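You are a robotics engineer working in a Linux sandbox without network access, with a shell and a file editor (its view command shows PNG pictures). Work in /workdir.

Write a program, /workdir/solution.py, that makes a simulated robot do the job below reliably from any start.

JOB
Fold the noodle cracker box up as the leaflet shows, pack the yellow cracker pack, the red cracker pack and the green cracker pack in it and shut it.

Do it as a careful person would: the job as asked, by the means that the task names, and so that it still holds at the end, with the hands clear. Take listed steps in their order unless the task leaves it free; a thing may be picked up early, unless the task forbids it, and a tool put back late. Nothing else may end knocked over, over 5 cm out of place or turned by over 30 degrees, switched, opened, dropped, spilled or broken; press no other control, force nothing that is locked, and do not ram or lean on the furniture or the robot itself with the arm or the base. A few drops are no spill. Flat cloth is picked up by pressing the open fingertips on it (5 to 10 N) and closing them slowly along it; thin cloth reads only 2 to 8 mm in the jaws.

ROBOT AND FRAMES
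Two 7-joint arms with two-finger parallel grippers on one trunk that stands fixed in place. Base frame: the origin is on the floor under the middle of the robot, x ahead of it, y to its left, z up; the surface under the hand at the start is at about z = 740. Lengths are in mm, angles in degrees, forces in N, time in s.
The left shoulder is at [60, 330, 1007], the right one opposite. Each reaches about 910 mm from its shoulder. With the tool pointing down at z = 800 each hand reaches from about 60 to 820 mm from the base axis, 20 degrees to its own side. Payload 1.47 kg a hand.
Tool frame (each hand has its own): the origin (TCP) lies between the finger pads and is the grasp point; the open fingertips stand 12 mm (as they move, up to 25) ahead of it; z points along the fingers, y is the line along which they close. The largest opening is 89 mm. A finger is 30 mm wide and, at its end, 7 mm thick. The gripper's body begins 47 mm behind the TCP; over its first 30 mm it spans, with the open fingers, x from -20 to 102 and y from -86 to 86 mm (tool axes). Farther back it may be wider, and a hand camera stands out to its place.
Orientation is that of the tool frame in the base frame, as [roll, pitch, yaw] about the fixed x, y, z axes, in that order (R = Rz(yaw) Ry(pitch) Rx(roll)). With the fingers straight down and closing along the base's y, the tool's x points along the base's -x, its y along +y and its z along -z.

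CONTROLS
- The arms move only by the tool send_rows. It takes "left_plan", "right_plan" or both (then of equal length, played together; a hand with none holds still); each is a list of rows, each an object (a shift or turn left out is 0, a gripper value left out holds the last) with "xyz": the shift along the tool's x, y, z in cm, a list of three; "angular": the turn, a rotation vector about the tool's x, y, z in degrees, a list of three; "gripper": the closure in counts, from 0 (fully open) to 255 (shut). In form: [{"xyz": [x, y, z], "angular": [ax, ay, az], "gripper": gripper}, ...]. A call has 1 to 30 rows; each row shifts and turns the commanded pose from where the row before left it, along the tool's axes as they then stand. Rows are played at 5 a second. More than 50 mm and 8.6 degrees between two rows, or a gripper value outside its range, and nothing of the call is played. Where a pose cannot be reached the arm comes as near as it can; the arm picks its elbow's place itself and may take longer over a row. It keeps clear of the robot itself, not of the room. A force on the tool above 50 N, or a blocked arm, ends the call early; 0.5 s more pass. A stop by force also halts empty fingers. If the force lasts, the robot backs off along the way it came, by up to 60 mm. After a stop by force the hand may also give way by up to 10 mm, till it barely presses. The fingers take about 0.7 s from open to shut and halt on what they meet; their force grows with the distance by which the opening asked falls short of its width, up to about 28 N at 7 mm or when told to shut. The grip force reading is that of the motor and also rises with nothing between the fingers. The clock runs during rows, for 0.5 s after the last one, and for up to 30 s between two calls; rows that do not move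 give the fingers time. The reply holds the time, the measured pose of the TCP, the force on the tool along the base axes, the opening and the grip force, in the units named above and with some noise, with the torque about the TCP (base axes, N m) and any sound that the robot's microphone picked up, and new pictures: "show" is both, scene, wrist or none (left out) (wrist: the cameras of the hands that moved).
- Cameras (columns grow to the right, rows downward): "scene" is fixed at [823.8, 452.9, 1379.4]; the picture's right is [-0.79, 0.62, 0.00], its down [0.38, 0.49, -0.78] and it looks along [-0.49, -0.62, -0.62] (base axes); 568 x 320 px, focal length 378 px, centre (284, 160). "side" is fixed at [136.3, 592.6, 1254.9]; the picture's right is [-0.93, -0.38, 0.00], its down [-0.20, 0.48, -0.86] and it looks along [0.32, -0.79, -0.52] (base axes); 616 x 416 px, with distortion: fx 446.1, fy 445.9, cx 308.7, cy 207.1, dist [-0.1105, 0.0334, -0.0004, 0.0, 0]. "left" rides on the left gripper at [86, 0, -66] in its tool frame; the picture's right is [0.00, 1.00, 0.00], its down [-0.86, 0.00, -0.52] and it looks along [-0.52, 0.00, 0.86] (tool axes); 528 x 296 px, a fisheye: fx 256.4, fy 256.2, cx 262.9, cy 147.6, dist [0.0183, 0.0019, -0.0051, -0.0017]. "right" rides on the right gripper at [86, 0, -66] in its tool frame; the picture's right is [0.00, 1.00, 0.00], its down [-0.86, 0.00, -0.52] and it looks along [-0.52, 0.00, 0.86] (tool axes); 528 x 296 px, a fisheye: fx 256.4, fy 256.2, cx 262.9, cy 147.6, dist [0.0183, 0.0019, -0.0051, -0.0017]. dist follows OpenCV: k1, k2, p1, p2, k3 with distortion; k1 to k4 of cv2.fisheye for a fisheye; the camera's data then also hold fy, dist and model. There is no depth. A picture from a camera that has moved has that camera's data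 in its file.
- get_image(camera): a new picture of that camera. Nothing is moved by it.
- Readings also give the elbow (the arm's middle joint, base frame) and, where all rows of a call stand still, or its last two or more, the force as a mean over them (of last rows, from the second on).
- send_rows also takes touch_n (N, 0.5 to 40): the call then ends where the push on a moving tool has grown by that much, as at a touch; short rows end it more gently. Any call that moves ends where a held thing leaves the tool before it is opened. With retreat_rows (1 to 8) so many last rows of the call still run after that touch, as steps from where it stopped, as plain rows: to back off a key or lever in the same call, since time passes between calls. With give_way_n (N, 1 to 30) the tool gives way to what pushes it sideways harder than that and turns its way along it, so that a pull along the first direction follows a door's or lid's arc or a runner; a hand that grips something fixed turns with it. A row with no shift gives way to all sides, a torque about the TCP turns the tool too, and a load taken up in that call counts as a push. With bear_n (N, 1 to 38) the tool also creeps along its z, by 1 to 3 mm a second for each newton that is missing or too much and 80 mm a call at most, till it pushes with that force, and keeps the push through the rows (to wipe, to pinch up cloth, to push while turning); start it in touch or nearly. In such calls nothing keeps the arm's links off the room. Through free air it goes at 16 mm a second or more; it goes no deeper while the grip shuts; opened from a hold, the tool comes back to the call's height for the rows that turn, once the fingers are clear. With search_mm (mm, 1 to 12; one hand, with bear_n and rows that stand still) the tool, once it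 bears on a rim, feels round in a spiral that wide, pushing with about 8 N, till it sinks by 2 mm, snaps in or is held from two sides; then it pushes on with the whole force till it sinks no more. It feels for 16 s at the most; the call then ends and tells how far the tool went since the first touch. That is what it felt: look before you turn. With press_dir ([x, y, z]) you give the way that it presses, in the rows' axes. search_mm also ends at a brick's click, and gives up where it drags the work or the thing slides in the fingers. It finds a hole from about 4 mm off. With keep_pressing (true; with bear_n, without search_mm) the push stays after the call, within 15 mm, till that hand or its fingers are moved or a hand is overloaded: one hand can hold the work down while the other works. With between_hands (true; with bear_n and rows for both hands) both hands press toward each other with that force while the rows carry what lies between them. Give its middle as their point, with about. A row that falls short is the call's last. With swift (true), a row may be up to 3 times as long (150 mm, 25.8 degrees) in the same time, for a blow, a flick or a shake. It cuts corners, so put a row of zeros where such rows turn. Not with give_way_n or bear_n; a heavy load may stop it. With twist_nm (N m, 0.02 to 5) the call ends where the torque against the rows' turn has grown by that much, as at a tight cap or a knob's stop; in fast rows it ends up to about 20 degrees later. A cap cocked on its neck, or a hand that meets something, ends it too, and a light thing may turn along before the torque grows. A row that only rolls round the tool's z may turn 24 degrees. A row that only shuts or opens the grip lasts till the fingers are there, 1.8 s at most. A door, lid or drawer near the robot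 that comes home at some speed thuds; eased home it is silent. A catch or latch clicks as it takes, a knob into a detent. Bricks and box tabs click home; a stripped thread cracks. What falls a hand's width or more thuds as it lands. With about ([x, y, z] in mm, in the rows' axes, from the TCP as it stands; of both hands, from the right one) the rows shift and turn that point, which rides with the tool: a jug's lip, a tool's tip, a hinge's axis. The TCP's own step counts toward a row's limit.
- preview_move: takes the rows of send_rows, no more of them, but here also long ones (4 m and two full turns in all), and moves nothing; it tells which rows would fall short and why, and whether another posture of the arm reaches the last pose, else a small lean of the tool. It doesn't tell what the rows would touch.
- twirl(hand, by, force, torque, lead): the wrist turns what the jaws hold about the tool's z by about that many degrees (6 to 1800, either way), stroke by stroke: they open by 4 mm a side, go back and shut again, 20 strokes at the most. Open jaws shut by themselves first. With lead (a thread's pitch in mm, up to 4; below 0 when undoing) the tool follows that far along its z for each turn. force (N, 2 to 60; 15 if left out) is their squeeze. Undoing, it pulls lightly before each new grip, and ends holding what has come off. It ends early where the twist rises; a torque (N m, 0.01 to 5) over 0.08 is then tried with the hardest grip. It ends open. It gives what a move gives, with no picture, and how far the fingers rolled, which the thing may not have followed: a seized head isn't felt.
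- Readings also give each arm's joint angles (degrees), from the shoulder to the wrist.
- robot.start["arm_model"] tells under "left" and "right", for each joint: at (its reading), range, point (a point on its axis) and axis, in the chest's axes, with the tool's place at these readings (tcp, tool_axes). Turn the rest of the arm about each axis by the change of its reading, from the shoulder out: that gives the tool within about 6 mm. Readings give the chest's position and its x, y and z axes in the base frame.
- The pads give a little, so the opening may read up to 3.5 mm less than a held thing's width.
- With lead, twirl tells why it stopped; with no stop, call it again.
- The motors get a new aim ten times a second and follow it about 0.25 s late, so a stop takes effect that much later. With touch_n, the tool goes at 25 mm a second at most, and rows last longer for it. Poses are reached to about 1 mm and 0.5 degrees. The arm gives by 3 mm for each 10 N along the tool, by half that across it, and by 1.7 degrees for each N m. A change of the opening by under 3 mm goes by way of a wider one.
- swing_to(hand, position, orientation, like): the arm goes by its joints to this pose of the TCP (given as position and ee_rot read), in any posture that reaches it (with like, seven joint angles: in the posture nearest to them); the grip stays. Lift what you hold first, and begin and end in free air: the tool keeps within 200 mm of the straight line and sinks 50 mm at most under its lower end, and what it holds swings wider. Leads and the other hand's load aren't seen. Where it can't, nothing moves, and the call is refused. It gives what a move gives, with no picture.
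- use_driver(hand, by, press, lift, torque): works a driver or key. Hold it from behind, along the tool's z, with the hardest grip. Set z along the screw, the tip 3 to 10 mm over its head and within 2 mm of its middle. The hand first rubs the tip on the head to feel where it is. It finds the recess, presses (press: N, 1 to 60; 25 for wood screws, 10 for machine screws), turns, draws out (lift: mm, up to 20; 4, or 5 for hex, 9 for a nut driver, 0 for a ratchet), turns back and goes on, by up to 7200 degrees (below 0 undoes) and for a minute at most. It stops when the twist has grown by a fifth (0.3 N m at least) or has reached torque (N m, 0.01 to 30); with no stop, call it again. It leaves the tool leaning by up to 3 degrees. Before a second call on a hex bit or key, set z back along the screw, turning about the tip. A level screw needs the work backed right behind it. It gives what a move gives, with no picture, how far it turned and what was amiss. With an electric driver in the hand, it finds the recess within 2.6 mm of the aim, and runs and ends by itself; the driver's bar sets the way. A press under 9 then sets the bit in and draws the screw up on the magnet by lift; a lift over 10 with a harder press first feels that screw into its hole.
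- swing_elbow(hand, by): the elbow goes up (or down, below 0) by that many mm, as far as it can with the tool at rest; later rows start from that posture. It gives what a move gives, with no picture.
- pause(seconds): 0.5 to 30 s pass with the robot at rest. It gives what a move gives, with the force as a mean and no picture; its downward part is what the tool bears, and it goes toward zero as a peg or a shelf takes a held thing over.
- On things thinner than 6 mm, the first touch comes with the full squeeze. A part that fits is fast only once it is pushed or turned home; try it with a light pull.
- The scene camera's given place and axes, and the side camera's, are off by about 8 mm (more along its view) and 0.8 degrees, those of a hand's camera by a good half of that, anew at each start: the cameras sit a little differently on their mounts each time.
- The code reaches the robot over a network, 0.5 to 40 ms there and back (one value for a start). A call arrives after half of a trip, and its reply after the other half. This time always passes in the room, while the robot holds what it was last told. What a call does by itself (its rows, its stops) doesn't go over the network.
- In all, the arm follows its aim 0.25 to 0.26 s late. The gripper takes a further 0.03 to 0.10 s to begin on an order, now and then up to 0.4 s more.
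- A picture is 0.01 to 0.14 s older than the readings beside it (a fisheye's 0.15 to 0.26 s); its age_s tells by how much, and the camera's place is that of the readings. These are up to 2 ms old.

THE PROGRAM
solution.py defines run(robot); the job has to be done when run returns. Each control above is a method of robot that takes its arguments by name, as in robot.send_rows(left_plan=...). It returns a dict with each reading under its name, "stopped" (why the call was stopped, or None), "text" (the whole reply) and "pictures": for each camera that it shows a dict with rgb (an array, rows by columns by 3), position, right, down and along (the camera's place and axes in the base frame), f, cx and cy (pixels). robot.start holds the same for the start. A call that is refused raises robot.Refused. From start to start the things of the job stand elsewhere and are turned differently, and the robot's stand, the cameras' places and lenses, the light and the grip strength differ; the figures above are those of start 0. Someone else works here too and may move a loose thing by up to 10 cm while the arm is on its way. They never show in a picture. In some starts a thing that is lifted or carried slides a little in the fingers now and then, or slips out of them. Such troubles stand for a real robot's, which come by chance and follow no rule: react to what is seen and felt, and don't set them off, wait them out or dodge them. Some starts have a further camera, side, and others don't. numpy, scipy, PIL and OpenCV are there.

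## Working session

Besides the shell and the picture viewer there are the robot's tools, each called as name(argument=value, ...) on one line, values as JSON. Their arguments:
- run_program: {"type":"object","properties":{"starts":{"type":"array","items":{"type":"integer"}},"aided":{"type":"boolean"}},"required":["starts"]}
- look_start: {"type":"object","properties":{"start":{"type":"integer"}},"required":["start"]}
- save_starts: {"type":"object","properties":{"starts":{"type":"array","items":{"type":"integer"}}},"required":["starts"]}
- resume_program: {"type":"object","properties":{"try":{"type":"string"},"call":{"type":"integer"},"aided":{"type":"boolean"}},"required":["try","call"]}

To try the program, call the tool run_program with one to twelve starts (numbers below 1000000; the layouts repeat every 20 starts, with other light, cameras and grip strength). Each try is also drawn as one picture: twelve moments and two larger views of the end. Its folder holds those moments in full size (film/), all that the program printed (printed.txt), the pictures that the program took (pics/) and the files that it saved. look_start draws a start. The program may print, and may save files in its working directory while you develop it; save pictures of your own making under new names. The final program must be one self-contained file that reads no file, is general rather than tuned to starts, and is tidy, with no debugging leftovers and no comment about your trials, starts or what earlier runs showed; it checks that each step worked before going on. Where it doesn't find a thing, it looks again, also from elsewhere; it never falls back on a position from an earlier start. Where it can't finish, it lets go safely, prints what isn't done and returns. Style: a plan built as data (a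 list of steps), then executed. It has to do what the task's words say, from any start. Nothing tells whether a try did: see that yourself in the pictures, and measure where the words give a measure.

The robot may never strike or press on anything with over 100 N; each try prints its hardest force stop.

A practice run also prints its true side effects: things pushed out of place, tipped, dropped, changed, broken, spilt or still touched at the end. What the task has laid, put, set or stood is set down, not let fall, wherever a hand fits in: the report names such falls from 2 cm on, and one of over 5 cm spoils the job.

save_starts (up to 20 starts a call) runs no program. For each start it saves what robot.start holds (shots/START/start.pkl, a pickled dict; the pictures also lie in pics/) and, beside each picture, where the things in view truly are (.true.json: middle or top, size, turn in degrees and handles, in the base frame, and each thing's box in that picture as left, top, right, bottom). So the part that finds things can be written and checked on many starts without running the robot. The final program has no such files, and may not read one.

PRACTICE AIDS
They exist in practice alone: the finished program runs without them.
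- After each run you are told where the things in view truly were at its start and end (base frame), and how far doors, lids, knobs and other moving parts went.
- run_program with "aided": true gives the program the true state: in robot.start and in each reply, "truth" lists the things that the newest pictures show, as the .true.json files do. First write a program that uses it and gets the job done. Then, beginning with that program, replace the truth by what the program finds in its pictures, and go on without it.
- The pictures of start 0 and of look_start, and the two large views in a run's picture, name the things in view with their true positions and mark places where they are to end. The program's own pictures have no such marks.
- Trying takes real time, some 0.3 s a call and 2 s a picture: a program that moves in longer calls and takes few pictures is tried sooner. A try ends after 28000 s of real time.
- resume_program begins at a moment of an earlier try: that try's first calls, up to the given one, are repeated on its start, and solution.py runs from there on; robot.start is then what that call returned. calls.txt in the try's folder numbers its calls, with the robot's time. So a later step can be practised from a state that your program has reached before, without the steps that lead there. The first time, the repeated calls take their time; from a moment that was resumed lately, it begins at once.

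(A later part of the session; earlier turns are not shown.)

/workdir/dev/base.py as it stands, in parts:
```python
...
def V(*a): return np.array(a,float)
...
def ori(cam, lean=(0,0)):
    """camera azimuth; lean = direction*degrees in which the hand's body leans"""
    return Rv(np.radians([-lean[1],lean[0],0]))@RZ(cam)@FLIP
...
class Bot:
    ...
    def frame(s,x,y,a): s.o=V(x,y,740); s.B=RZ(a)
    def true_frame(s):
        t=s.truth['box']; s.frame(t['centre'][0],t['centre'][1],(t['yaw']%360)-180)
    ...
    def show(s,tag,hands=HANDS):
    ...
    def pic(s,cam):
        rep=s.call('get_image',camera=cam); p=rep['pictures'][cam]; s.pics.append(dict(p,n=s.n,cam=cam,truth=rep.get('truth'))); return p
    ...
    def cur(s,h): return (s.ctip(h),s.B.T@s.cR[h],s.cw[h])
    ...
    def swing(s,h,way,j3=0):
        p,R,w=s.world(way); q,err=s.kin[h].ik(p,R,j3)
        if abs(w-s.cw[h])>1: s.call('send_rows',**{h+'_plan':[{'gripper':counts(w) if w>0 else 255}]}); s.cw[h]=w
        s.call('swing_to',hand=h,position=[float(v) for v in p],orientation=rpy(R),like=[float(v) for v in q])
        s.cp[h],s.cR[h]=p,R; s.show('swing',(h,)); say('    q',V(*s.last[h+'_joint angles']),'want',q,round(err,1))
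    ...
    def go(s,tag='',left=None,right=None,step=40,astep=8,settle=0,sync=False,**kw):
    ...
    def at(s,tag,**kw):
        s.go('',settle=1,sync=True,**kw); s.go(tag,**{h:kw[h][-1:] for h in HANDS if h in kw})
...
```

View /workdir/pics/v.png

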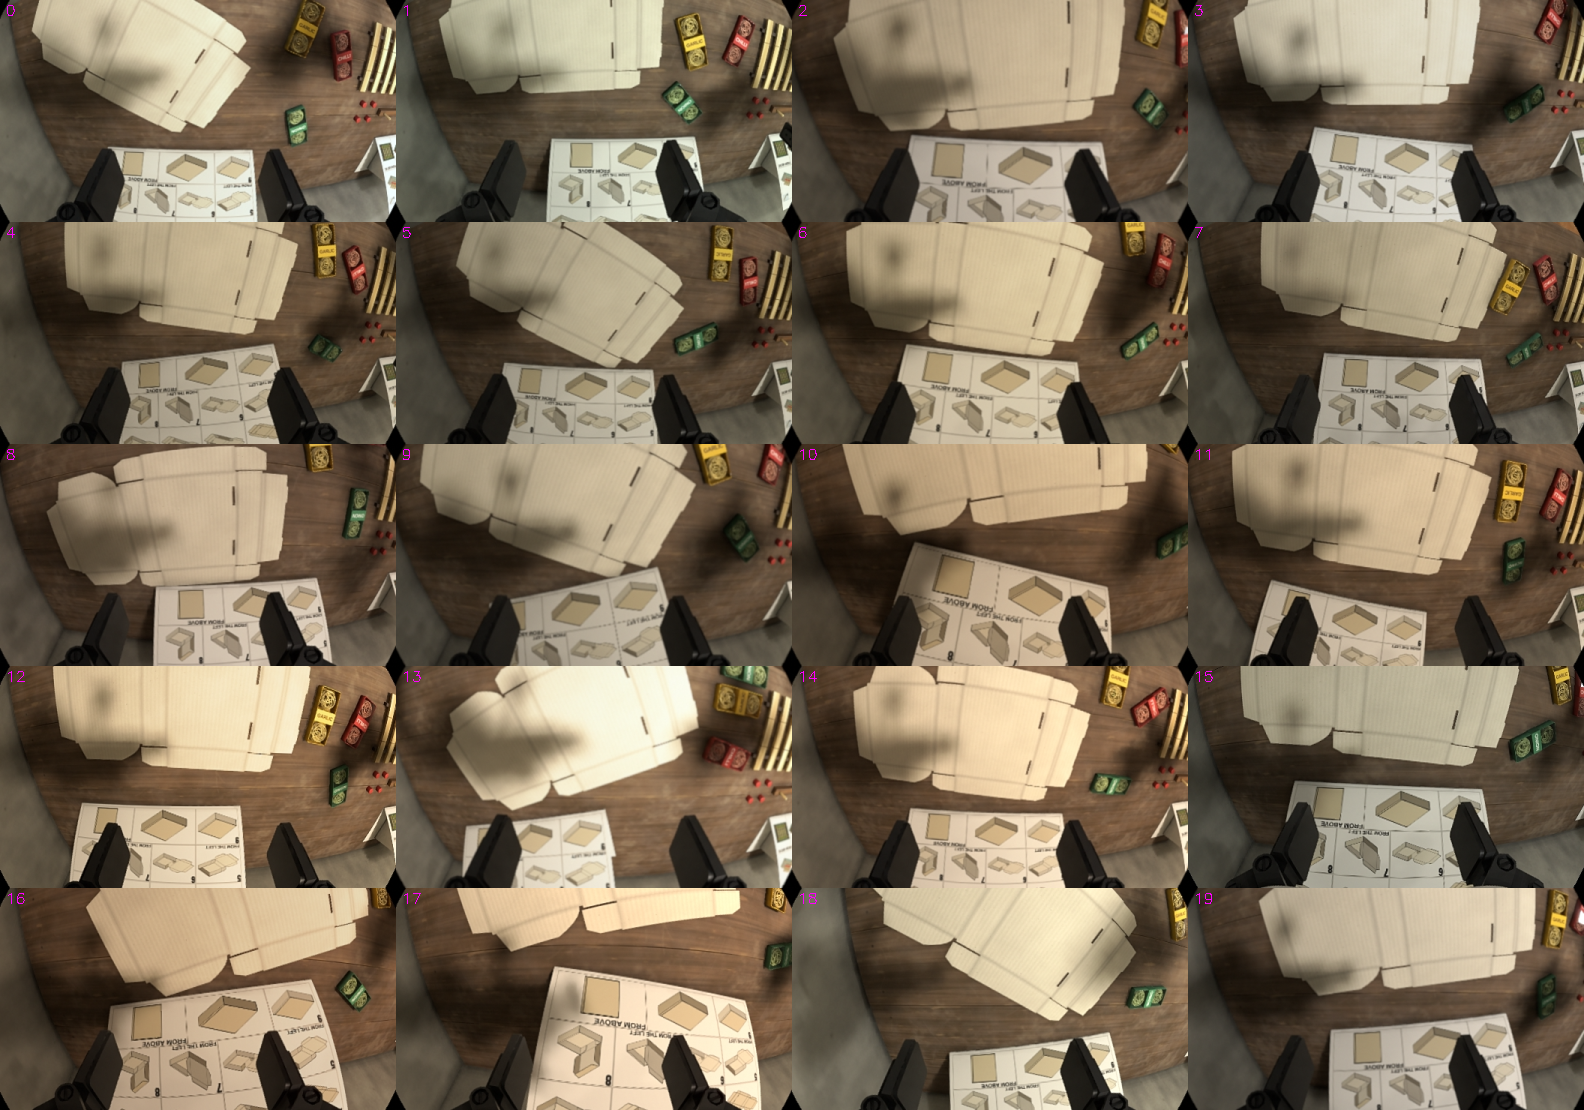

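```bash
cd /workdir; cat dev/e12.py; for r in 025 026 027 028 029; do echo "## $r $(grep -c . runs/${r}*/log.txt) $(tail -n 1 runs/${r}*/calls.txt | cut -c1-60)"; cat runs/${r}*/log.txt | grep -v " push \| low " | sed -E 's/ box\[[^]]*\][-0-9]*\/[0-9]*//; s/ +/ /g' | cut -c1-170; done | head -120
```

```text
def main(b):
    b.true_frame(); h='left'; b.show('start')
    b.go('lean',left=[AB(90,37,38,72)],step=8); 
    for phi,s,l,h3 in ((165,30,38,(88,56.5)),(180,32,28,(88,56.5)),(200,33,16,(87,56.5)),(220,35,6,(85,56)),(235,36,0,(83,55)),(248,36,0,(81.5,54)),(258,36,0,(80.5,53)),(265,35,0,(80,52)),(270,35,0,(80,51))):
        b.go(f'roll{phi}',left=[rollway(phi,s,l,h3=h3)],step=4,astep=5)
        if b.F[h][2]>25: b.pic(h); raise RuntimeError('jam')
    b.pic(h)
    b.go('squeeze',left=[AB(83,16,0,0)],settle=3); b.pic(h)
    b.go('down',left=[AB(83,11,0,0)],step=2,settle=3); b.pic(h)
## 025 35 167 248.2 s get_image
 8 200s arc L[ 0.4 148.7 13.5] F[0.9 9.7 0.8] w72 RS=82 LS=83 RFE=78 LFE=78 FW=3 WT=4 IW=4 RBE=-35 LBE=-17
 9 201s arc L[ 0.4 146.4 18.6] F[-0.6 10.8 1.4] w73 RS=82 LS=83 RFE=78 LFE=78 FW=3 WT=7 IW=7 RBE=-35 LBE=-17
 10 202s arc L[ 1. 142.2 23.3] F[-1.1 14.9 3. ] w74 RS=82 LS=83 RFE=78 LFE=78 FW=1 WT=12 IW=11 RBE=-35 LBE=-17
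 11 203s arc L[ 1. 138.4 28.8] F[-0.8 15.8 5.9] w74 RS=82 LS=83 RFE=78 LFE=78 WT=15 IW=18 RBE=-35 LBE=-17
 12 204s arc L[ 1. 133.3 34.7] F[-1.8 14.6 7.6] w74 RS=82 LS=83 RFE=78 LFE=78 WT=15 IW=28 RBE=-35 LBE=-17
 21 214s second L[ -0.8 137.2 35. ] F[-1.7 8.2 2.7] w72 RS=82 LS=83 RFE=78 LFE=78 FW=5 WT=15 IW=26 RBE=-35 LBE=-17
 22 216s up L[ 0.2 108.6 37.5] F[0.5 4.4 2.8] w72 RS=82 LS=83 RFE=78 LFE=78 FW=4 WT=14 IW=68 RBE=-35 LBE=-17
 23 217s over L[-0.1 88.3 35.7] F[-0.5 4.1 0.9] w72 RS=82 LS=83 RFE=78 LFE=78 FW=7 WT=14 IW=105 RBE=-35 LBE=-17
 24 220s over L[ 0. 80.6 20.2] F[-0.4 3.1 2.8] w71 RS=82 LS=83 RFE=78 LFE=78 WT=12 IW=138 RBE=-35 LBE=-17
 25 222s off L[ -0.6 136.7 77. ] F[-0.7 0.5 0.2] w70 RS=82 LS=83 RFE=78 LFE=78 FW=1 WT=4 IW=74 RBE=-35 LBE=-17
 29 226s pinch L[ -0.7 141.6 19.6] F[ 0. -1.1 0.4] w3 RS=82 LS=83 RFE=78 LFE=78 FW=1 WT=5 IW=84 RBE=-35 LBE=-17
 30 229s pull L[ -0.5 111.2 64.3] F[-1.2 3.8 -1.5] w3 RS=83 LS=82 RFE=83 LFE=82 FW=55 WT=4 IW=51 RBE=-35 LBE=-17 BW=1
 31 231s let go L[ 0. 131.4 46.8] F[ 0.1 0.1 -0. ] w70 RS=83 LS=82 RFE=78 LFE=78 FW=24 WT=3 IW=65 RBE=-35 LBE=-17
 32 233s behind L[ -0.6 111.8 19.2] F[1. 0.2 0.2] w70 RS=83 LS=82 RFE=78 LFE=78 FW=24 WT=3 IW=65 RBE=-35 LBE=-17
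 33 235s up L[ 0.5 57.7 38.6] F[0.2 3.9 0.4] w70 RS=82 LS=80 RFE=88 LFE=88 FW=84 WT=3 IW=65 RBE=-35 LBE=-17
 35 238s lean L[-0.3 66. 60.4] F[-0.2 3.3 -1.2] w73 RS=82 LS=80 RFE=88 LFE=88 FW=81 WT=3 IW=65 RBE=-35 LBE=-17
 36 239s roll160 L[-0.3 68.3 50.1] F[-1. 3.4 0.8] w57 RS=82 LS=80 RFE=88 LFE=88 FW=84 WT=4 IW=75 RBE=-35 LBE=-17
 37 240s roll180 L[ 0. 66.1 41.6] F[ 1. 3.3 -0.2] w54 RS=82 LS=80 RFE=89 LFE=88 FW=85 WT=4 IW=86 RBE=-35 LBE=-17
 (held-thing stop, going on)
 39 242s roll200 L[ 0.1 64.8 34.6] F[-1.4 5.2 2.8] w51 RS=82 LS=80 RFE=89 LFE=89 FW=87 WT=3 IW=74 RBE=-35 LBE=-17
 40 243s roll220 L[ 0. 67. 30.4] F[-1.1 7.6 9.7] w47 RS=82 LS=80 RFE=89 LFE=89 FW=86 WT=1 IW=87 RBE=-35 LBE=-17
 41 244s roll235 L[ 0.1 67.2 29.3] F[-1.3 3.6 13.6] w47 RS=82 LS=80 RFE=89 LFE=89 FW=87 IW=89 RBE=-35 LBE=-17
 42 245s roll248 L[ 0.1 71. 29.2] F[-1.8 3.5 14.2] w47 RS=82 LS=80 RFE=88 LFE=88 FW=83 WT=2 IW=92 RBE=-35 LBE=-17
 43 246s roll258 L[ 0.1 74.3 28.4] F[-1.5 4.5 14.7] w47 RS=82 LS=80 RFE=87 LFE=87 FW=79 WT=4 IW=93 RBE=-35 LBE=-17
 44 246s roll265 L[ 0.1 77.8 27.5] F[-1.4 4.4 12.8] w47 RS=82 LS=80 RFE=87 LFE=86 FW=75 WT=5 IW=97 RBE=-35 LBE=-17
 45 247s roll270 L[ 0.2 79.3 27.1] F[-0.1 3.3 10.4] w47 RS=82 LS=80 RFE=86 LFE=86 FW=74 WT=5 IW=98 RBE=-35 LBE=-17
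 47 248s squeeze L[ 0.1 78.5 27.3] F[-1.7 5.2 14.1] w47 RS=82 LS=80 RFE=86 LFE=86 FW=75 WT=5 IW=98 RBE=-35 LBE=-17
## 026 11 162 246.7 s get_image
 0 235s start L[ 0.6 57.7 38.6] F[-0.6 3. 2. ] w70 R[ 15.3 -57.6 5.2] F[ 0.1 -2.8 25. ] w0 RS=82 LS=80 RFE=88 LFE=88 FW=84 WT=3 IW=65 RBE=-35 LBE=-17
 1 237s lean L[-0.5 62.4 59. ] F[ 0.3 3.5 -1.6] w73 RS=82 LS=80 RFE=88 LFE=88 FW=85 WT=3 IW=65 RBE=-35 LBE=-17
 (held-thing stop, going on)
 3 240s roll165 L[ 0.2 74.2 54.2] F[ 0.3 2. -1.7] w39 RS=83 LS=80 RFE=89 LFE=89 FW=88 WT=3 IW=74 RBE=-35 LBE=-17
 4 241s roll180 L[ 0.3 72.1 49.8] F[-0.3 1.5 0. ] w39 RS=83 LS=80 RFE=89 LFE=89 FW=88 WT=5 IW=84 RBE=-35 LBE=-17
 5 242s roll200 L[ 0.3 70.9 44.2] F[0.1 2.9 2. ] w35 RS=83 LS=80 RFE=91 LFE=91 FW=91 WT=6 IW=97 RBE=-35 LBE=-17
 6 243s roll220 L[ 0.5 71.3 41.2] F[-1.9 9.2 14.5] w33 RS=83 LS=81 RFE=91 LFE=91 FW=91 WT=9 IW=104 RBE=-35 LBE=-17
 7 244s roll235 L[ 0.6 72.2 39.4] F[-4.1 10.7 20.1] w32 RS=83 LS=82 RFE=91 LFE=91 FW=91 WT=12 IW=108 RBE=-35 LBE=-17
 8 246s roll248 L[ 0.5 74.1 37.8] F[-4.5 10.6 23.9] w28 RS=83 LS=83 RFE=91 LFE=90 FW=91 WT=11 IW=116 RBE=-35 LBE=-17
 9 247s roll258 L[ 0.7 75. 35.9] F[-3.9 8.9 25.1] w26 RS=84 LS=84 RFE=90 LFE=90 FW=90 WT=13 IW=119 RBE=-35 LBE=-17
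FAILED jam
## 027 23 177 269.6 s get_image
 0 222s start L[ -1.5 135.9 77. ] F[-0.8 -0.2 0.6] w70 R[ 15.2 -58.3 5.2] F[-0.2 -5.1 24.8] w0 RS=82 LS=83 RFE=78 LFE=78 FW=1 WT=4 IW=74 RBE=-35 LBE=-17
 4 229s off L[86.7 40. 91.1] F[-0.3 -0.5 -0.9] w61 RS=82 LS=88 RFE=78 LFE=78 WT=4 IW=74 RBE=-35 LBE=-17
 8 236s off L[-86.2 39.7 91.3] F[0.4 0.1 0. ] w61 RS=92 LS=88 RFE=78 LFE=78 WT=4 IW=74 RBE=-35 LBE=-17
 10 238s sides L[ 0.8 149. 100.3] F[-0.7 0.2 0.1] w61 R[ 15.3 -57.9 5.2] F[-1.4 -4.6 24.3] w0 RS=92 LS=88 RFE=78 LFE=78 WT=4 IW=74 RBE=-35 LBE=-17
 13 243s pinch L[ 0.2 142. 20.2] F[0.1 0.2 0.5] w3 RS=92 LS=88 RFE=78 LFE=78 WT=5 IW=85 RBE=-35 LBE=-17
 14 246s pull L[ 0.4 111.6 65.7] F[-2.1 4.1 -0.6] w3 RS=84 LS=83 RFE=83 LFE=83 FW=54 WT=4 IW=52 RBE=-35 LBE=-17 BW=1
 15 248s let go L[ 0.7 131.3 47.6] F[-0. 0. 0.] w70 RS=84 LS=83 RFE=78 LFE=78 FW=24 WT=3 IW=66 RBE=-35 LBE=-17
 16 250s behind L[ 1. 110.7 19.2] F[ 0.5 -0.1 -0.6] w70 RS=84 LS=83 RFE=78 LFE=78 FW=24 WT=3 IW=66 RBE=-35 LBE=-17
 17 253s up L[ 1.2 56. 39.1] F[0.4 3.2 2. ] w70 RS=82 LS=81 RFE=89 LFE=89 FW=86 WT=3 IW=66 RBE=-35 LBE=-17
 19 254s lean L[ 0.3 63.5 59.7] F[-0.4 3.8 -0.8] w72 RS=82 LS=81 RFE=88 LFE=88 FW=83 WT=3 IW=66 RBE=-35 LBE=-17
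 20 256s roll165 L[ 0.2 81.7 52.3] F[-1.5 9.6 -0.4] w49 RS=83 LS=81 RFE=85 LFE=84 FW=67 WT=-4 IW=98 RBE=-35 LBE=-17 BW=1
 21 257s roll180 L[ 0.1 79.8 46.7] F[-2.7 8.9 0.1] w47 RS=83 LS=81 RFE=86 LFE=85 FW=69 WT=-3 IW=107 RBE=-35 LBE=-17 BW=1
 22 259s roll200 L[ 0. 75.8 42.1] F[0.7 5.5 1.8] w46 RS=84 LS=84 RFE=87 LFE=89 FW=75 WT=-2 IW=112 RBE=-35 LBE=-17
 23 260s roll220 L[ 0.3 72.7 39. ] F[-0.7 3. 6.3] w45 RS=85 LS=85 RFE=88 LFE=88 FW=80 WT=1 IW=113 RBE=-35 LBE=-17
 24 261s roll235 L[ 0.2 71.6 32.8] F[-0.7 -1.9 5.7] w43 RS=86 LS=86 RFE=89 LFE=89 FW=84 WT=4 IW=118 RBE=-35 LBE=-17
 25 263s roll248 L[ 0.4 71.9 27.7] F[ 2.1 -6.8 1.9] w40 RS=88 LS=88 RFE=89 LFE=89 FW=86 WT=3 IW=124 RBE=-35 LBE=-17
 26 263s roll258 L[ 0.3 72.8 26. ] F[ 2.1 -10.2 2.3] w38 RS=88 LS=88 RFE=89 LFE=89 FW=86 WT=3 IW=127 RBE=-35 LBE=-17
 27 265s roll265 L[-0.1 75.4 20.7] F[ 2.9 -11.9 0.4] w35 RS=89 LS=89 RFE=89 LFE=89 FW=88 WT=3 IW=134 RBE=-35 LBE=-17
 28 266s roll270 L[-0.6 78.1 17.3] F[ 2.4 -12.3 -0.6] w31 RS=90 LS=90 RFE=90 LFE=90 FW=89 WT=4 IW=138 RBE=-35 LBE=-17
 30 268s squeeze L[-0.9 82.5 14.8] F[ 1.2 -6.4 0. ] w21 RS=90 LS=90 RFE=90 LFE=90 FW=91 WT=22 IW=136 RBE=-35 LBE=-17
 32 270s down L[ 0.2 84.4 14.2] F[-4.5 5.7 5.9] w16 RS=90 LS=90 RFE=90 LFE=90 FW=91 WT=35 IW=131 RBE=-35 LBE=-17
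## 028 12 193 290.6 s pause
 0 270s start L[ 0.6 79.2 14.3] F[-4.2 5.4 5.7] w17 R[ 15. -58.4 5. ] F[-0.7 3.4 23.8] w0 RS=90 LS=90 RFE=90 LFE=90 FW=91 WT=35 IW=131 RBE=-35 LBE=-17
 2 271s up L[ 2.7 77.2 13.7] F[0.3 1.6 4.1] w12 R[ 8.6 -58.9 83.7] F[-0.8 0.7 -0.5] w0 RS=90 LS=90 RFE=90 LFE=90 FW=91 WT=47 IW=127 RBE=-35 LBE=-17 BW=-1
 4 275s over L[ 2.9 77.7 12.8] F[1.9 0.3 3.3] w9 R[-71.5 79.9 70.3] F[-1.2 -0.5 -1.3] w0 RS=91 LS=91 RFE=90 LFE=90 FW=91 WT=58 IW=121 RBE=-35 LBE=-17
 5 277s press L[ 2.3 77.5 12.7] F[2.4 0.9 2.9] w9 R[-72.2 80.5 60.6] F[-0.8 0.5 0.1] w0 RS=91 LS=91 RFE=90 LFE=90 FW=91 WT=59 IW=121 RBE=-35 LBE=-17
 6 278s press L[ 2.3 77.5 12.7] F[2.1 0.6 2.4] w9 R[-72. 80.6 56.8] F[-2.2 -0.3 1. ] w0 RS=91 LS=91 RFE=90 LFE=90 FW=91 WT=59 IW=120 RBE=-35 LBE=-17
 7 278s press L[ 2.3 77.6 12.7] F[2.7 0.6 2.8] w9 R[-72. 80.8 54.4] F[-3.8 -2. 8.7] w0 RS=91 LS=91 RFE=90 LFE=90 FW=90 WT=59 IW=120 RBE=-35 LBE=-17
 8 279s press L[ 2.5 77.9 12.6] F[3.1 1.3 3. ] w9 R[-71.9 81.3 53.9] F[-13.2 -4.5 25.6] w0 RS=91 LS=91 RFE=90 LFE=90 FW=90 WT=60 IW=120 RBE=-35 LBE=-17 BW=-1
 9 280s press L[ 3.2 78.3 12.3] F[2.8 2.3 4.1] w9 R[-71.4 82.5 53.5] F[-19.2 -9.3 43.5] w0 RS=91 LS=91 RFE=90 LFE=90 FW=90 WT=61 IW=118 RBE=-35 LBE=-17 BW=-1
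 12 283s held L[ 3.9 78.6 12.4] F[3.9 1.8 2.9] w9 R[-70.4 82.7 53.5] F[-17.1 -7.9 41.5] w0 RS=91 LS=91 RFE=90 LFE=90 FW=90 WT=62 IW=118 RBE=-35 LBE=-17 BW=-1
 13 285s up L[ 0.3 77.3 12.4] F[-0.3 1.5 4. ] w9 R[-90. 1.1 119.5] F[0.9 0.2 0.1] w0 RS=91 LS=91 RFE=90 LFE=90 FW=90 WT=61 IW=119 RBE=-35 LBE=-17
 14 286s open L[ 1.2 77.8 11.6] F[-0.1 -0.3 -0.1] w31 R[-89.3 0.5 119.5] F[-0.1 0.1 0.1] w0 RS=91 LS=90 RFE=90 LFE=90 FW=87 WT=44 IW=107 RBE=-35 LBE=-17
 17 291s end L[ 1.4 78.5 111.5] F[-0. 0. 0.] w30 R[-89.3 0.5 119.5] F[ 0. 0.1 -0.1] w0 RS=90 LS=88 RFE=88 LFE=86 FW=52 WT=34 IW=80 RBE=-35 LBE=-17
## 029 14 198 298.3 s pause
 0 278s start L[ 1.4 83.7 12.7] F[ 1.1 -0.2 3.3] w9 R[-73.3 86.7 57. ] F[-1.2 0.1 1.8] w0 RS=91 LS=91 RFE=90 LFE=90 FW=91 WT=59 IW=120 RBE=-35 LBE=-17
 1 279s loose L[ 0.6 85.1 11.8] F[ 2.6 -0.2 2.1] w12 R[-73.3 86.6 56.6] F[-2.8 0. 1.2] w0 RS=91 LS=91 RFE=90 LFE=90 FW=91 WT=49 IW=125 RBE=-35 LBE=-17
 2 280s press L[ 0.9 85.3 11.7] F[2.1 1.8 2.8] w12 R[-72.5 86.9 55.7] F[-6.6 -2.3 6.4] w0 RS=91 LS=91 RFE=90 LFE=90 FW=91 WT=51 IW=123 RBE=-35 LBE=-17
 3 281s press L[ 1.3 86.7 10.6] F[2.6 3.6 5. ] w10 R[-72. 87.3 54.1] F[-10.8 -3.9 16.7] w0 RS=91 LS=91 RFE=90 LFE=90 FW=91 WT=58 IW=121 RBE=-35 LBE=-17 BW=-1
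 4 282s press L[ 1.5 86.7 10.4] F[2.6 4.6 6. ] w10 R[-71.7 87.4 53.8] F[-12.7 -6. 24.4] w0 RS=91 LS=91 RFE=90 LFE=90 FW=90 WT=60 IW=120 RBE=-35 LBE=-17 BW=-1
 5 283s press L[ 1.8 86.8 10.1] F[3.3 7.8 7.1] w10 R[-71.2 87.9 53.6] F[-17.8 -9.9 36. ] w0 RS=91 LS=91 RFE=90 LFE=90 FW=90 WT=62 IW=117 RBE=-35 LBE=-17 BW=-1
 6 284s press L[ 2.4 87. 8.7] F[5.1 5. 3.1] w10 R[-70.4 87.6 51.9] F[-18.6 -8. 36.9] w0 RS=91 LS=91 RFE=90 LFE=90 FW=90 WT=79 IW=102 RBE=-35 LBE=-17 BW=-1 LID=-1
 8 286s held L[ 2.8 86.9 8.5] F[4.6 5.1 3.6] w10 R[-69.9 87.6 51.7] F[-18.1 -8.5 36.2] w0 RS=91 LS=91 RFE=90 LFE=90 FW=90 WT=80 IW=100 RBE=-35 LBE=-17 BW=-1 heard:click, 
 9 287s wiggle L[ 2.6 85.1 7. ] F[4.4 2.7 3.3] w13 R[-69.6 88.2 51.2] F[-14.6 -5.8 28.6] w0 RS=91 LS=91 RFE=90 LFE=90 FW=90 WT=87 IW=93 RBE=-35 LBE=-17 BW=-2 LID=-1
 10 288s wiggle L[ 2.4 86.8 6.5] F[5.9 4.5 4. ] w10 R[-69.4 87.5 51.2] F[-13.2 -7.3 28.6] w0 RS=91 LS=91 RFE=90 LFE=90 FW=90 WT=87 IW=93 RBE=-35 LBE=-17 BW=-1
 11 290s wiggle L[ 2.6 86.7 6.4] F[ 4.1 8.2 10.8] w10 R[-69.2 87.5 51.2] F[-11.9 -6.7 26.9] w0 RS=91 LS=91 RFE=90 LFE=90 FW=90 WT=87 IW=93 RBE=-35 LBE=-17 BW=-1
 12 292s up L[ 0.7 82.6 6.4] F[2.5 1.5 8.1] w9 R[-90.3 0.6 119.7] F[-0.6 0.7 -0.2] w0 RS=91 LS=91 RFE=90 LFE=90 FW=90 WT=87 IW=94 RBE=-35 LBE=-17
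 13 295s open L[ 0.3 84.3 2.6] F[0.1 0.7 3.2] w30 R[-89.5 0.2 119.6] F[-0.1 0.2 0. ] w0 RS=91 LS=91 RFE=90 LFE=90 FW=89 WT=85 IW=94 RBE=-35 LBE=-17
 16 298s end L[ -0.1 84.2 101.9] F[ 0. -0.1 0.1] w30 R[-89.4 0.2 119.6] F[0.1 0.1 0. ] w0 RS=91 LS=91 RFE=90 LFE?90 FW=89 WT=85 IW=94 RBE=-35 LBE=-17
```

```bash
cd /workdir; python3 dev/maps.py; python3 - <<'E'
import json,glob
for n in range(20):
    for t in json.load(open(f'/workdir/shots/{n}/pics/000_right.true.json'))['things']:
        if t['name']=='noodle cracker box': print(n,t['foot_top_z'],t['size'],end='; ')
E
```

```text
0 [740.0, 743.0] [203.0, 173.0, 3.0]; 1 [740.0, 743.0] [203.0, 173.0, 3.0]; 2 [740.0, 743.0] [203.0, 173.0, 3.0]; 3 [740.0, 743.0] [203.0, 173.0, 3.0]; 4 [740.0, 743.0] [203.0, 173.0, 3.0]; 5 [740.0, 743.0] [203.0, 173.0, 3.0]; 6 [740.0, 743.0] [203.0, 173.0, 3.0]; 7 [740.0, 743.0] [203.0, 173.0, 3.0]; 8 [740.0, 743.0] [203.0, 173.0, 3.0]; 9 [740.0, 743.0] [203.0, 173.0, 3.0]; 10 [740.0, 743.0] [203.0, 173.0, 3.0]; 11 [740.0, 743.0] [203.0, 173.0, 3.0]; 12 [740.0, 743.0] [203.0, 173.0, 3.0]; 13 [740.0, 743.0] [203.0, 173.0, 3.0]; 14 [740.0, 743.0] [203.0, 173.0, 3.0]; 15 [740.0, 743.0] [203.0, 173.0, 3.0]; 16 [740.0, 743.0] [203.0, 173.0, 3.0]; 17 [740.0, 743.0] [203.0, 173.0, 3.0]; 18 [740.0, 743.0] [203.0, 173.0, 3.0]; 19 [740.0, 743.0] [203.0, 173.0, 3.0]; 
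```

View /workdir/pics/maps.png

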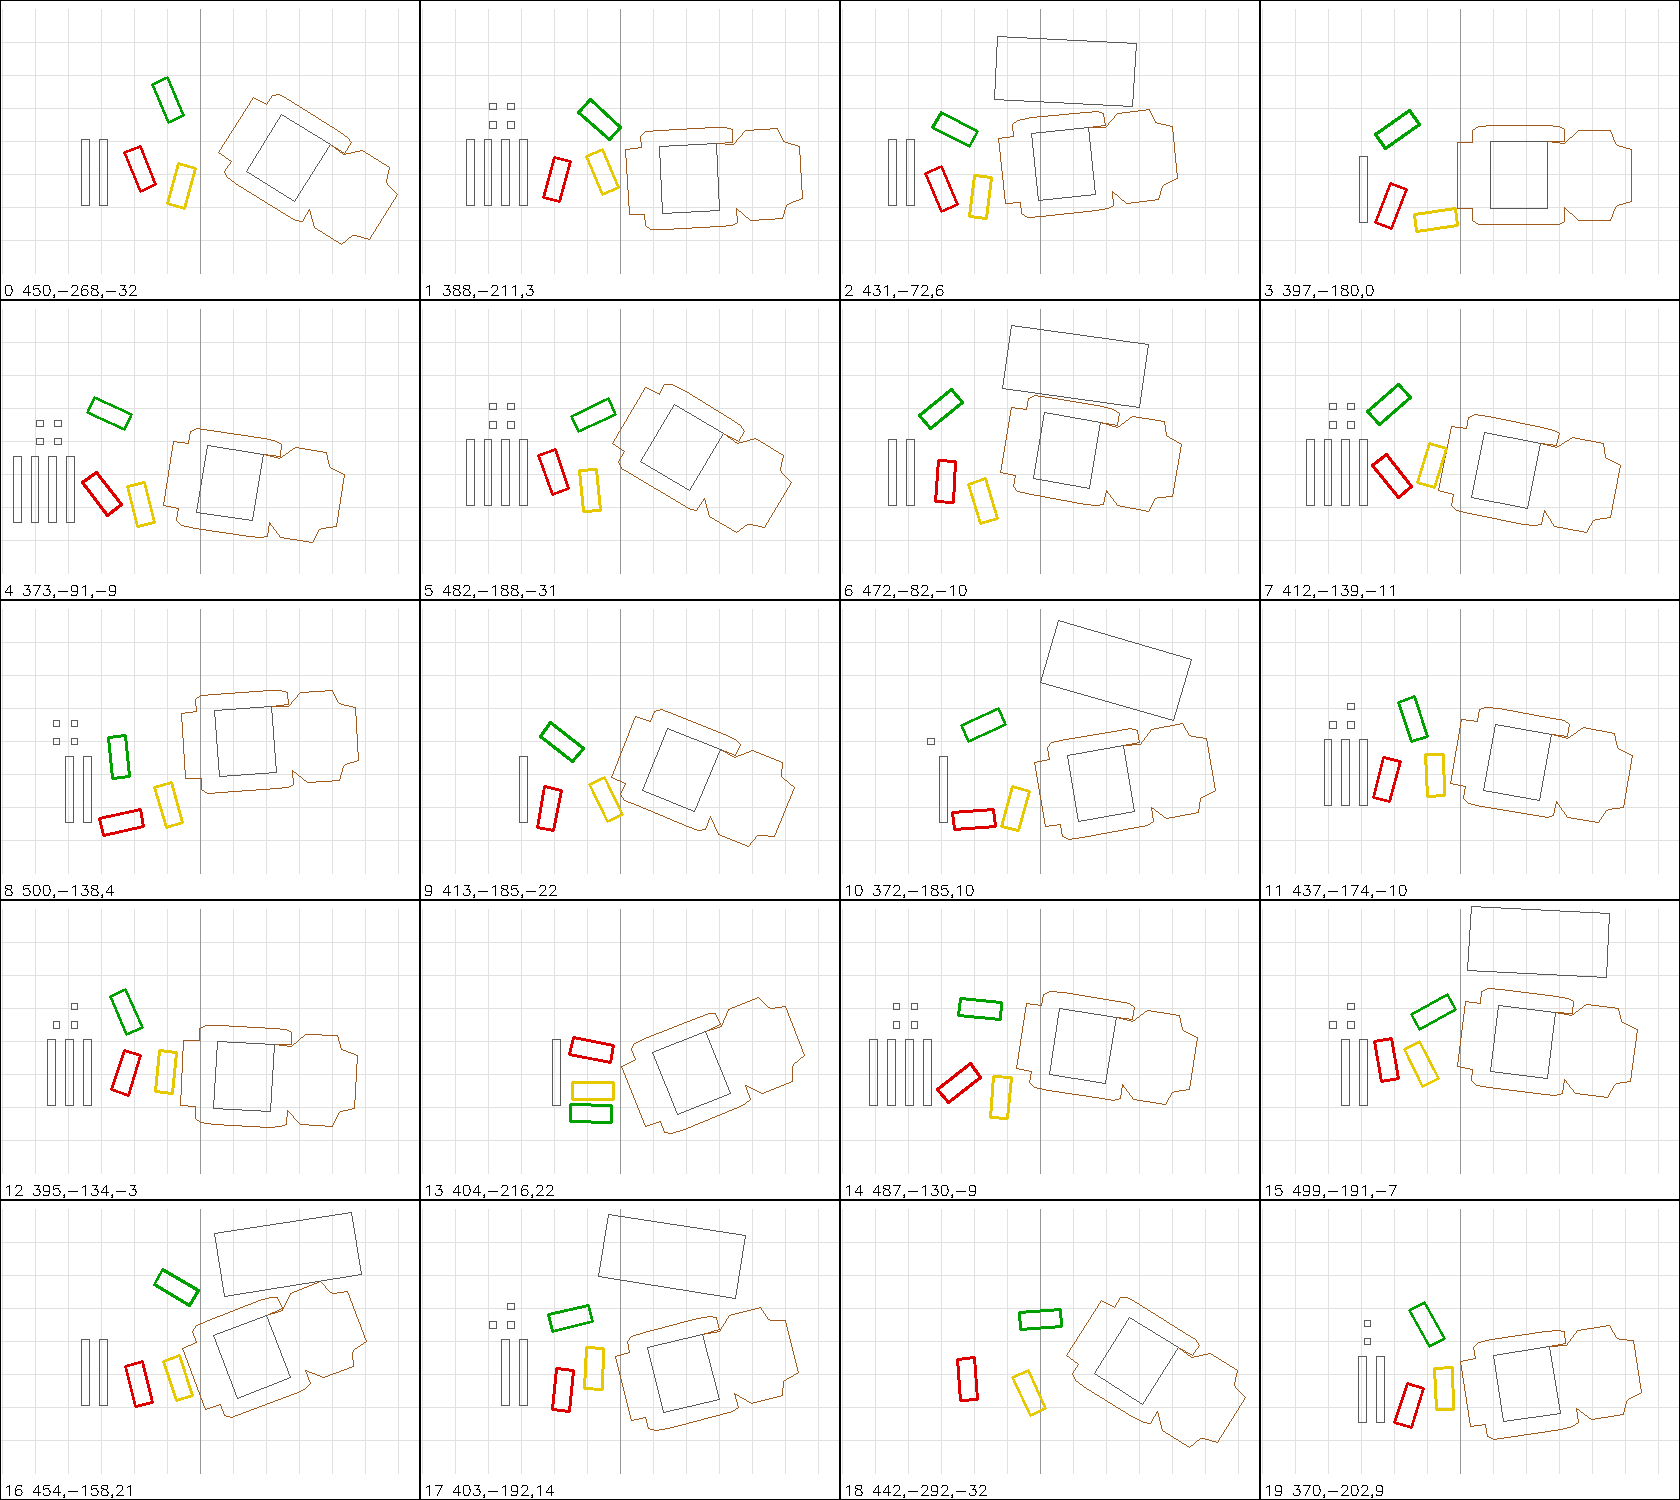

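```bash
cd /workdir; python3 - <<'E'
import pickle,glob,cv2,numpy as np
for d in sorted(glob.glob('runs/*')):
    try: P=pickle.load(open(d+'/log.pkl','rb'))['pics']
    except Exception as e: continue
    print(d[5:8],len(P),end=' | ')
sel=[('022',0),('029',-1),('030',1),('040',-1)]
ims=[]
for r,i in sel:
    P=pickle.load(open(glob.glob(f'runs/{r}*')[0]+'/log.pkl','rb'))['pics']
    ims.append(cv2.resize(P[i]['rgb'],None,fx=1.6,fy=1.6,interpolation=cv2.INTER_CUBIC))
cv2.imwrite('pics/v.png',np.vstack([np.hstack(ims[:2]),np.hstack(ims[2:])])[...,::-1])
P=pickle.load(open(glob.glob('runs/003*')[0]+'/log.pkl','rb'))['pics']
import json
seen={}
for n in range(20):
  for f in glob.glob(f'shots/{n}/pics/*.true.json'):
    for t in json.load(open(f))['things']:
        if 'box' in t['name'] and t['name'] not in seen: seen[t['name']]=t
for t in seen.values(): print({k:v for k,v in t.items() if k!='box'})
E
```

```text
004 3 | 005 3 | 006 3 | 007 1 | 008 1 | 009 4 | 010 1 | 011 1 | 012 1 | 013 1 | 014 1 | 015 4 | 016 3 | 017 0 | 018 1 | 019 4 | 020 4 | 021 4 | 022 8 | 023 3 | 024 4 | 025 4 | 026 1 | 027 5 | 028 3 | 029 2 | 030 6 | 031 2 | 032 6 | 033 13 | 034 9 | 035 8 | 036 10 | 037 13 | 038 2 | 039 9 | 040 18 | 041 9 | 042 9 | Traceback (most recent call last):
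  File "<stdin>", line 12, in <module>
TypeError: list indices must be integers or slices, not str
```

View /workdir/pics/v.png

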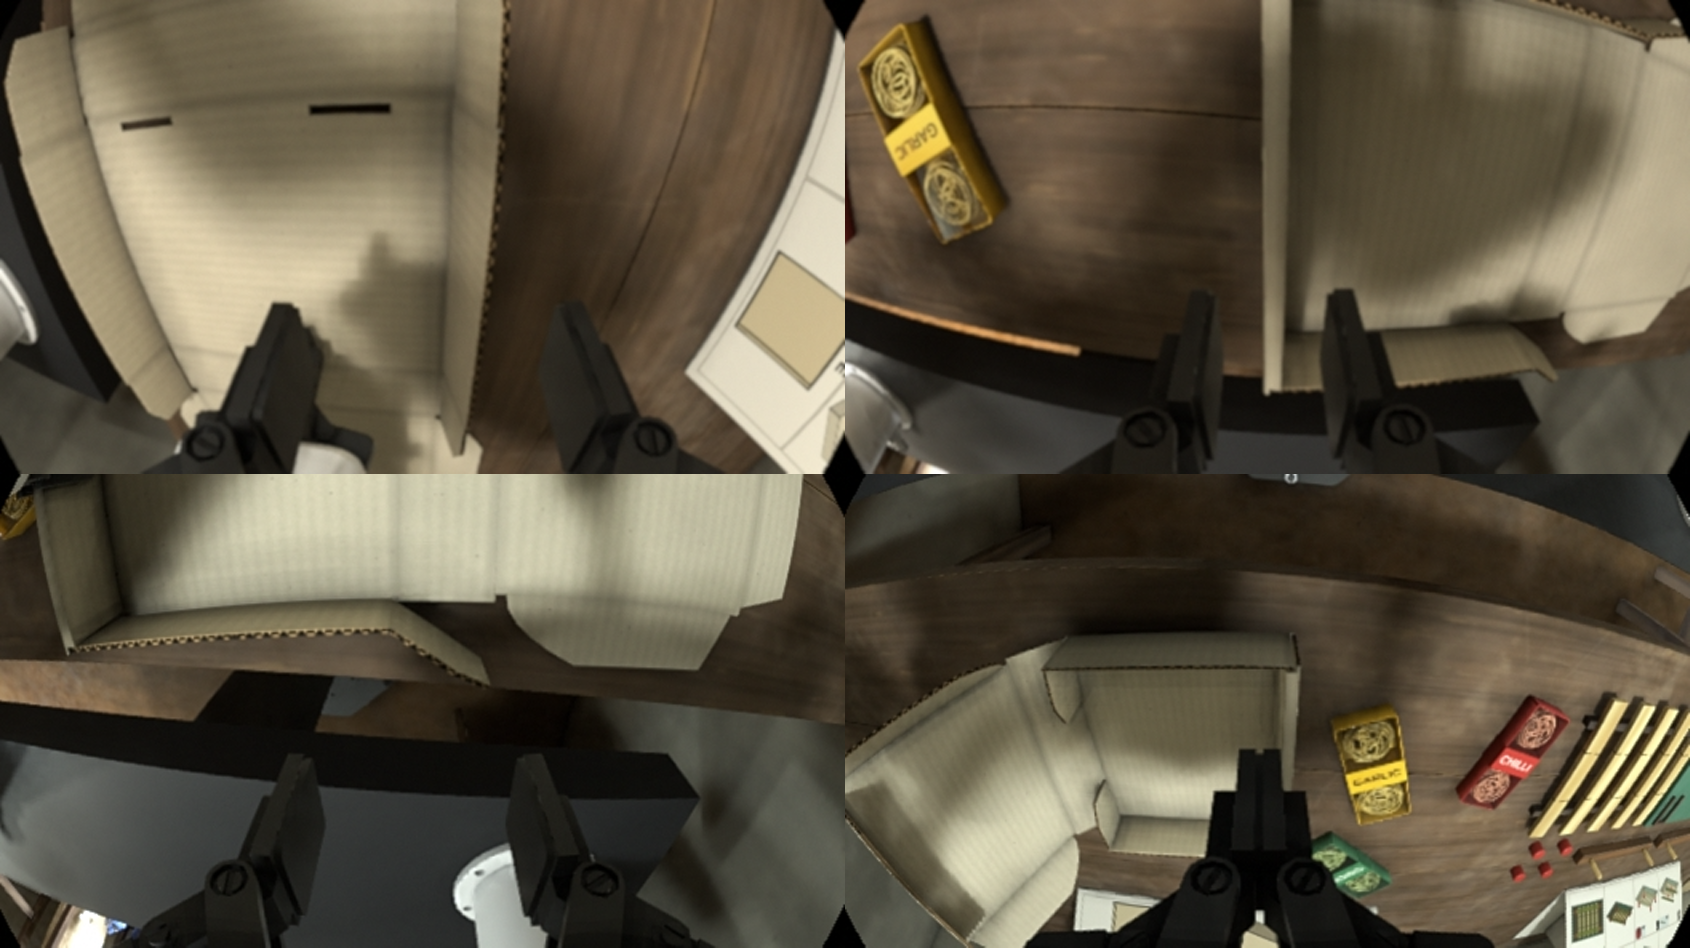

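```bash
cd /workdir; cat > dev/e28.py <<'E'
def W(b,x,y,z,cam,w=0,lean=(0,0)): return (b.B.T@(V(x,y,740+z)-b.o),b.B.T@ori(cam,lean),w)
def main(b):
    b.frame(0,0,0); b.both=True
    b.swing('left',((300,210,310),ori(180),0)); b.swing('right',((290,-200,310),ori(180),0))
    b.go('',left=[b.cur('left')],right=[b.cur('right')]); b.pic('left'); b.pic('right'); b.true_frame()
    c=b.o.copy()
    for cam,p in ((90,(c[0]-20,c[1]-190,230)),(0,(c[0]+60,c[1]-60,200)),(-90,(c[0]-20,c[1]+20,170))):
        b.go('',right=[W(b,*p,cam)],settle=1); b.pic('right')
    b.go('',right=[W(b,300,-420,250,-90)])
    for cam,p in ((-180,(c[0]-80,c[1]+70,220)),(-90,(c[0]-40,c[1]+90,200)),(0,(c[0]+20,c[1]+80,170)),(80,(c[0]-40,c[1]+60,170))):
        b.go('',left=[W(b,*p,cam)],settle=1); b.pic('left')
    pl=V(-20,60,3); pr=V(0,-230,3); Rl=ori(80); Rr=ori(-90)
    b.at('over',left=[(pl+Z*12,Rl,0)],right=[(pr+Z*60,Rr,0),(pr+Z*12,Rr,0)])
    for dz in (3,0,-2,-4):
        b.go('press',left=[(pl+Z*dz,Rl,0)],right=[(pr+Z*dz,Rr,0)],step=3,settle=1)
    b.frame(385,-200,5)
    b.go('drag',left=[(pl+Z*dz,Rl,0)],right=[(pr+Z*dz,Rr,0)],step=8,astep=1.5)
    b.go('up',left=[(pl+Z*160,Rl,0)],right=[(pr+Z*160,Rr,0)],settle=1); b.pic('left'); b.pic('right'); b.show('end')
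E
cat dev/base.py dev/prims.py dev/e28.py > solution.py; python3 - <<'E'
import json,glob
seen={}
for n in range(20):
  for f in glob.glob(f'/workdir/shots/{n}/pics/*.true.json'):
    for t in json.load(open(f))['things']:
        if 'box' in t['name'] and t['name'] not in seen: seen[t['name']]=t
for t in seen.values(): print({k:v for k,v in t.items() if k!='box'})
E
```

```text
{'name': 'noodle cracker box', 'centre': [450.0, -268.0, 741.0], 'size': [203.0, 173.0, 3.0], 'yaw': 148.0, 'tilt': 0, 'foot_top_z': [740.0, 743.0]}
{'name': 'noodle cracker box inside', 'top': [449.0, -269.0, 743.0], 'size': [176.0, 136.0], 'yaw': 148.0}
{'name': 'noodle cracker box right front ear', 'centre': [403.0, -106.0, 741.0], 'handles': [[418.0, -89.0, 741.0]], 'moves': 'turns', 'axis': [0.85, -0.53, 0.0], 'pivot': [386.0, -130.0, 741.0], 'now': -0.0, 'shut_open': [90.0, 0.0]}
{'name': 'noodle cracker box front wall', 'centre': [508.0, -174.0, 741.0], 'moves': 'turns', 'axis': [0.85, -0.53, 0.0], 'pivot': [495.0, -194.0, 741.0], 'now': -0.0, 'shut_open': [90.0, 0.0]}
{'name': 'noodle cracker box right side', 'centre': [343.0, -201.0, 741.0], 'moves': 'turns', 'axis': [0.53, 0.85, 0.0], 'pivot': [363.0, -214.0, 741.0], 'now': 0.0, 'shut_open': [90.0, 0.0]}
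{'name': 'noodle cracker box wall top', 'centre': [523.0, -150.0, 741.0], 'moves': 'turns', 'axis': [0.85, -0.53, 0.0], 'pivot': [521.0, -153.0, 741.0], 'now': -0.0, 'shut_open': [90.0, 0.0]}
{'name': 'noodle cracker box inner wall', 'centre': [537.0, -128.0, 741.0], 'handles': [[545.0, -114.0, 741.0]], 'moves': 'turns', 'axis': [0.85, -0.53, 0.0], 'pivot': [524.0, -148.0, 741.0], 'now': -0.0, 'shut_open': [90.0, 0.0]}
{'name': 'noodle cracker box right back ear', 'centre': [285.0, -295.0, 741.0], 'handles': [[277.0, -314.0, 741.0]], 'moves': 'turns', 'axis': [-0.85, 0.53, 0.0], 'pivot': [298.0, -271.0, 741.0], 'now': 0.0, 'shut_open': [90.0, 0.0]}
{'name': 'noodle cracker box back wall', 'centre': [391.0, -362.0, 741.0], 'moves': 'turns', 'axis': [-0.85, 0.53, 0.0], 'pivot': [404.0, -341.0, 741.0], 'now': -0.0, 'shut_open': [90.0, 0.0]}
{'name': 'noodle cracker box left front ear', 'centre': [616.0, -239.0, 741.0], 'handles': [[619.0, -214.0, 741.0]], 'moves': 'turns', 'axis': [0.85, -0.53, 0.0], 'pivot': [601.0, -264.0, 741.0], 'now': -0.0, 'shut_open': [90.0, 0.0]}
{'name': 'noodle cracker box left side', 'centre': [556.0, -334.0, 741.0], 'moves': 'turns', 'axis': [-0.53, -0.85, 0.0], 'pivot': [536.0, -321.0, 741.0], 'now': 0.0, 'shut_open': [90.0, 0.0]}
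{'name': 'noodle cracker box left back ear', 'centre': [567.0, -168.0, 741.0], 'handles': [[560.0, -189.0, 741.0]], 'moves': 'turns', 'axis': [-0.99, -0.11, 0.0], 'pivot': [565.0, -141.0, 741.0], 'now': 0.0, 'shut_open': [90.0, 0.0]}
{'name': 'noodle cracker box lid', 'centre': [454.0, -287.0, 741.0], 'moves': 'turns', 'axis': [-0.99, -0.11, 0.0], 'pivot': [445.0, -206.0, 741.0], 'now': 0.0, 'shut_open': [90.0, 0.0]}
{'name': 'box leaflet', 'centre': [712.0, -77.0, 873.0], 'size': [420.0, 193.0, 265.0], 'yaw': -93.0, 'tilt': 0, 'foot_top_z': [740.0, 1005.0]}
{'name': 'noodle cracker box left lid wing', 'centre': [522.0, -382.0, 741.0], 'handles': [[537.0, -391.0, 741.0]], 'moves': 'turns', 'axis': [0.17, -0.99, 0.0], 'pivot': [503.0, -382.0, 741.0], 'now': 0.0, 'shut_open': [90.0, 0.0]}
{'name': 'noodle cracker box lid flap', 'centre': [425.0, -498.0, 741.0], 'handles': [[427.0, -510.0, 741.0]], 'moves': 'turns', 'axis': [-0.99, -0.17, 0.0], 'pivot': [421.0, -478.0, 741.0], 'now': 0.0, 'shut_open': [90.0, 0.0]}
{'name': 'noodle cracker box right lid wing', 'centre': [423.0, -405.0, 741.0], 'handles': [[415.0, -419.0, 741.0]], 'moves': 'turns', 'axis': [-0.35, 0.94, 0.0], 'pivot': [440.0, -395.0, 741.0], 'now': 0.0, 'shut_open': [90.0, 0.0]}
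```

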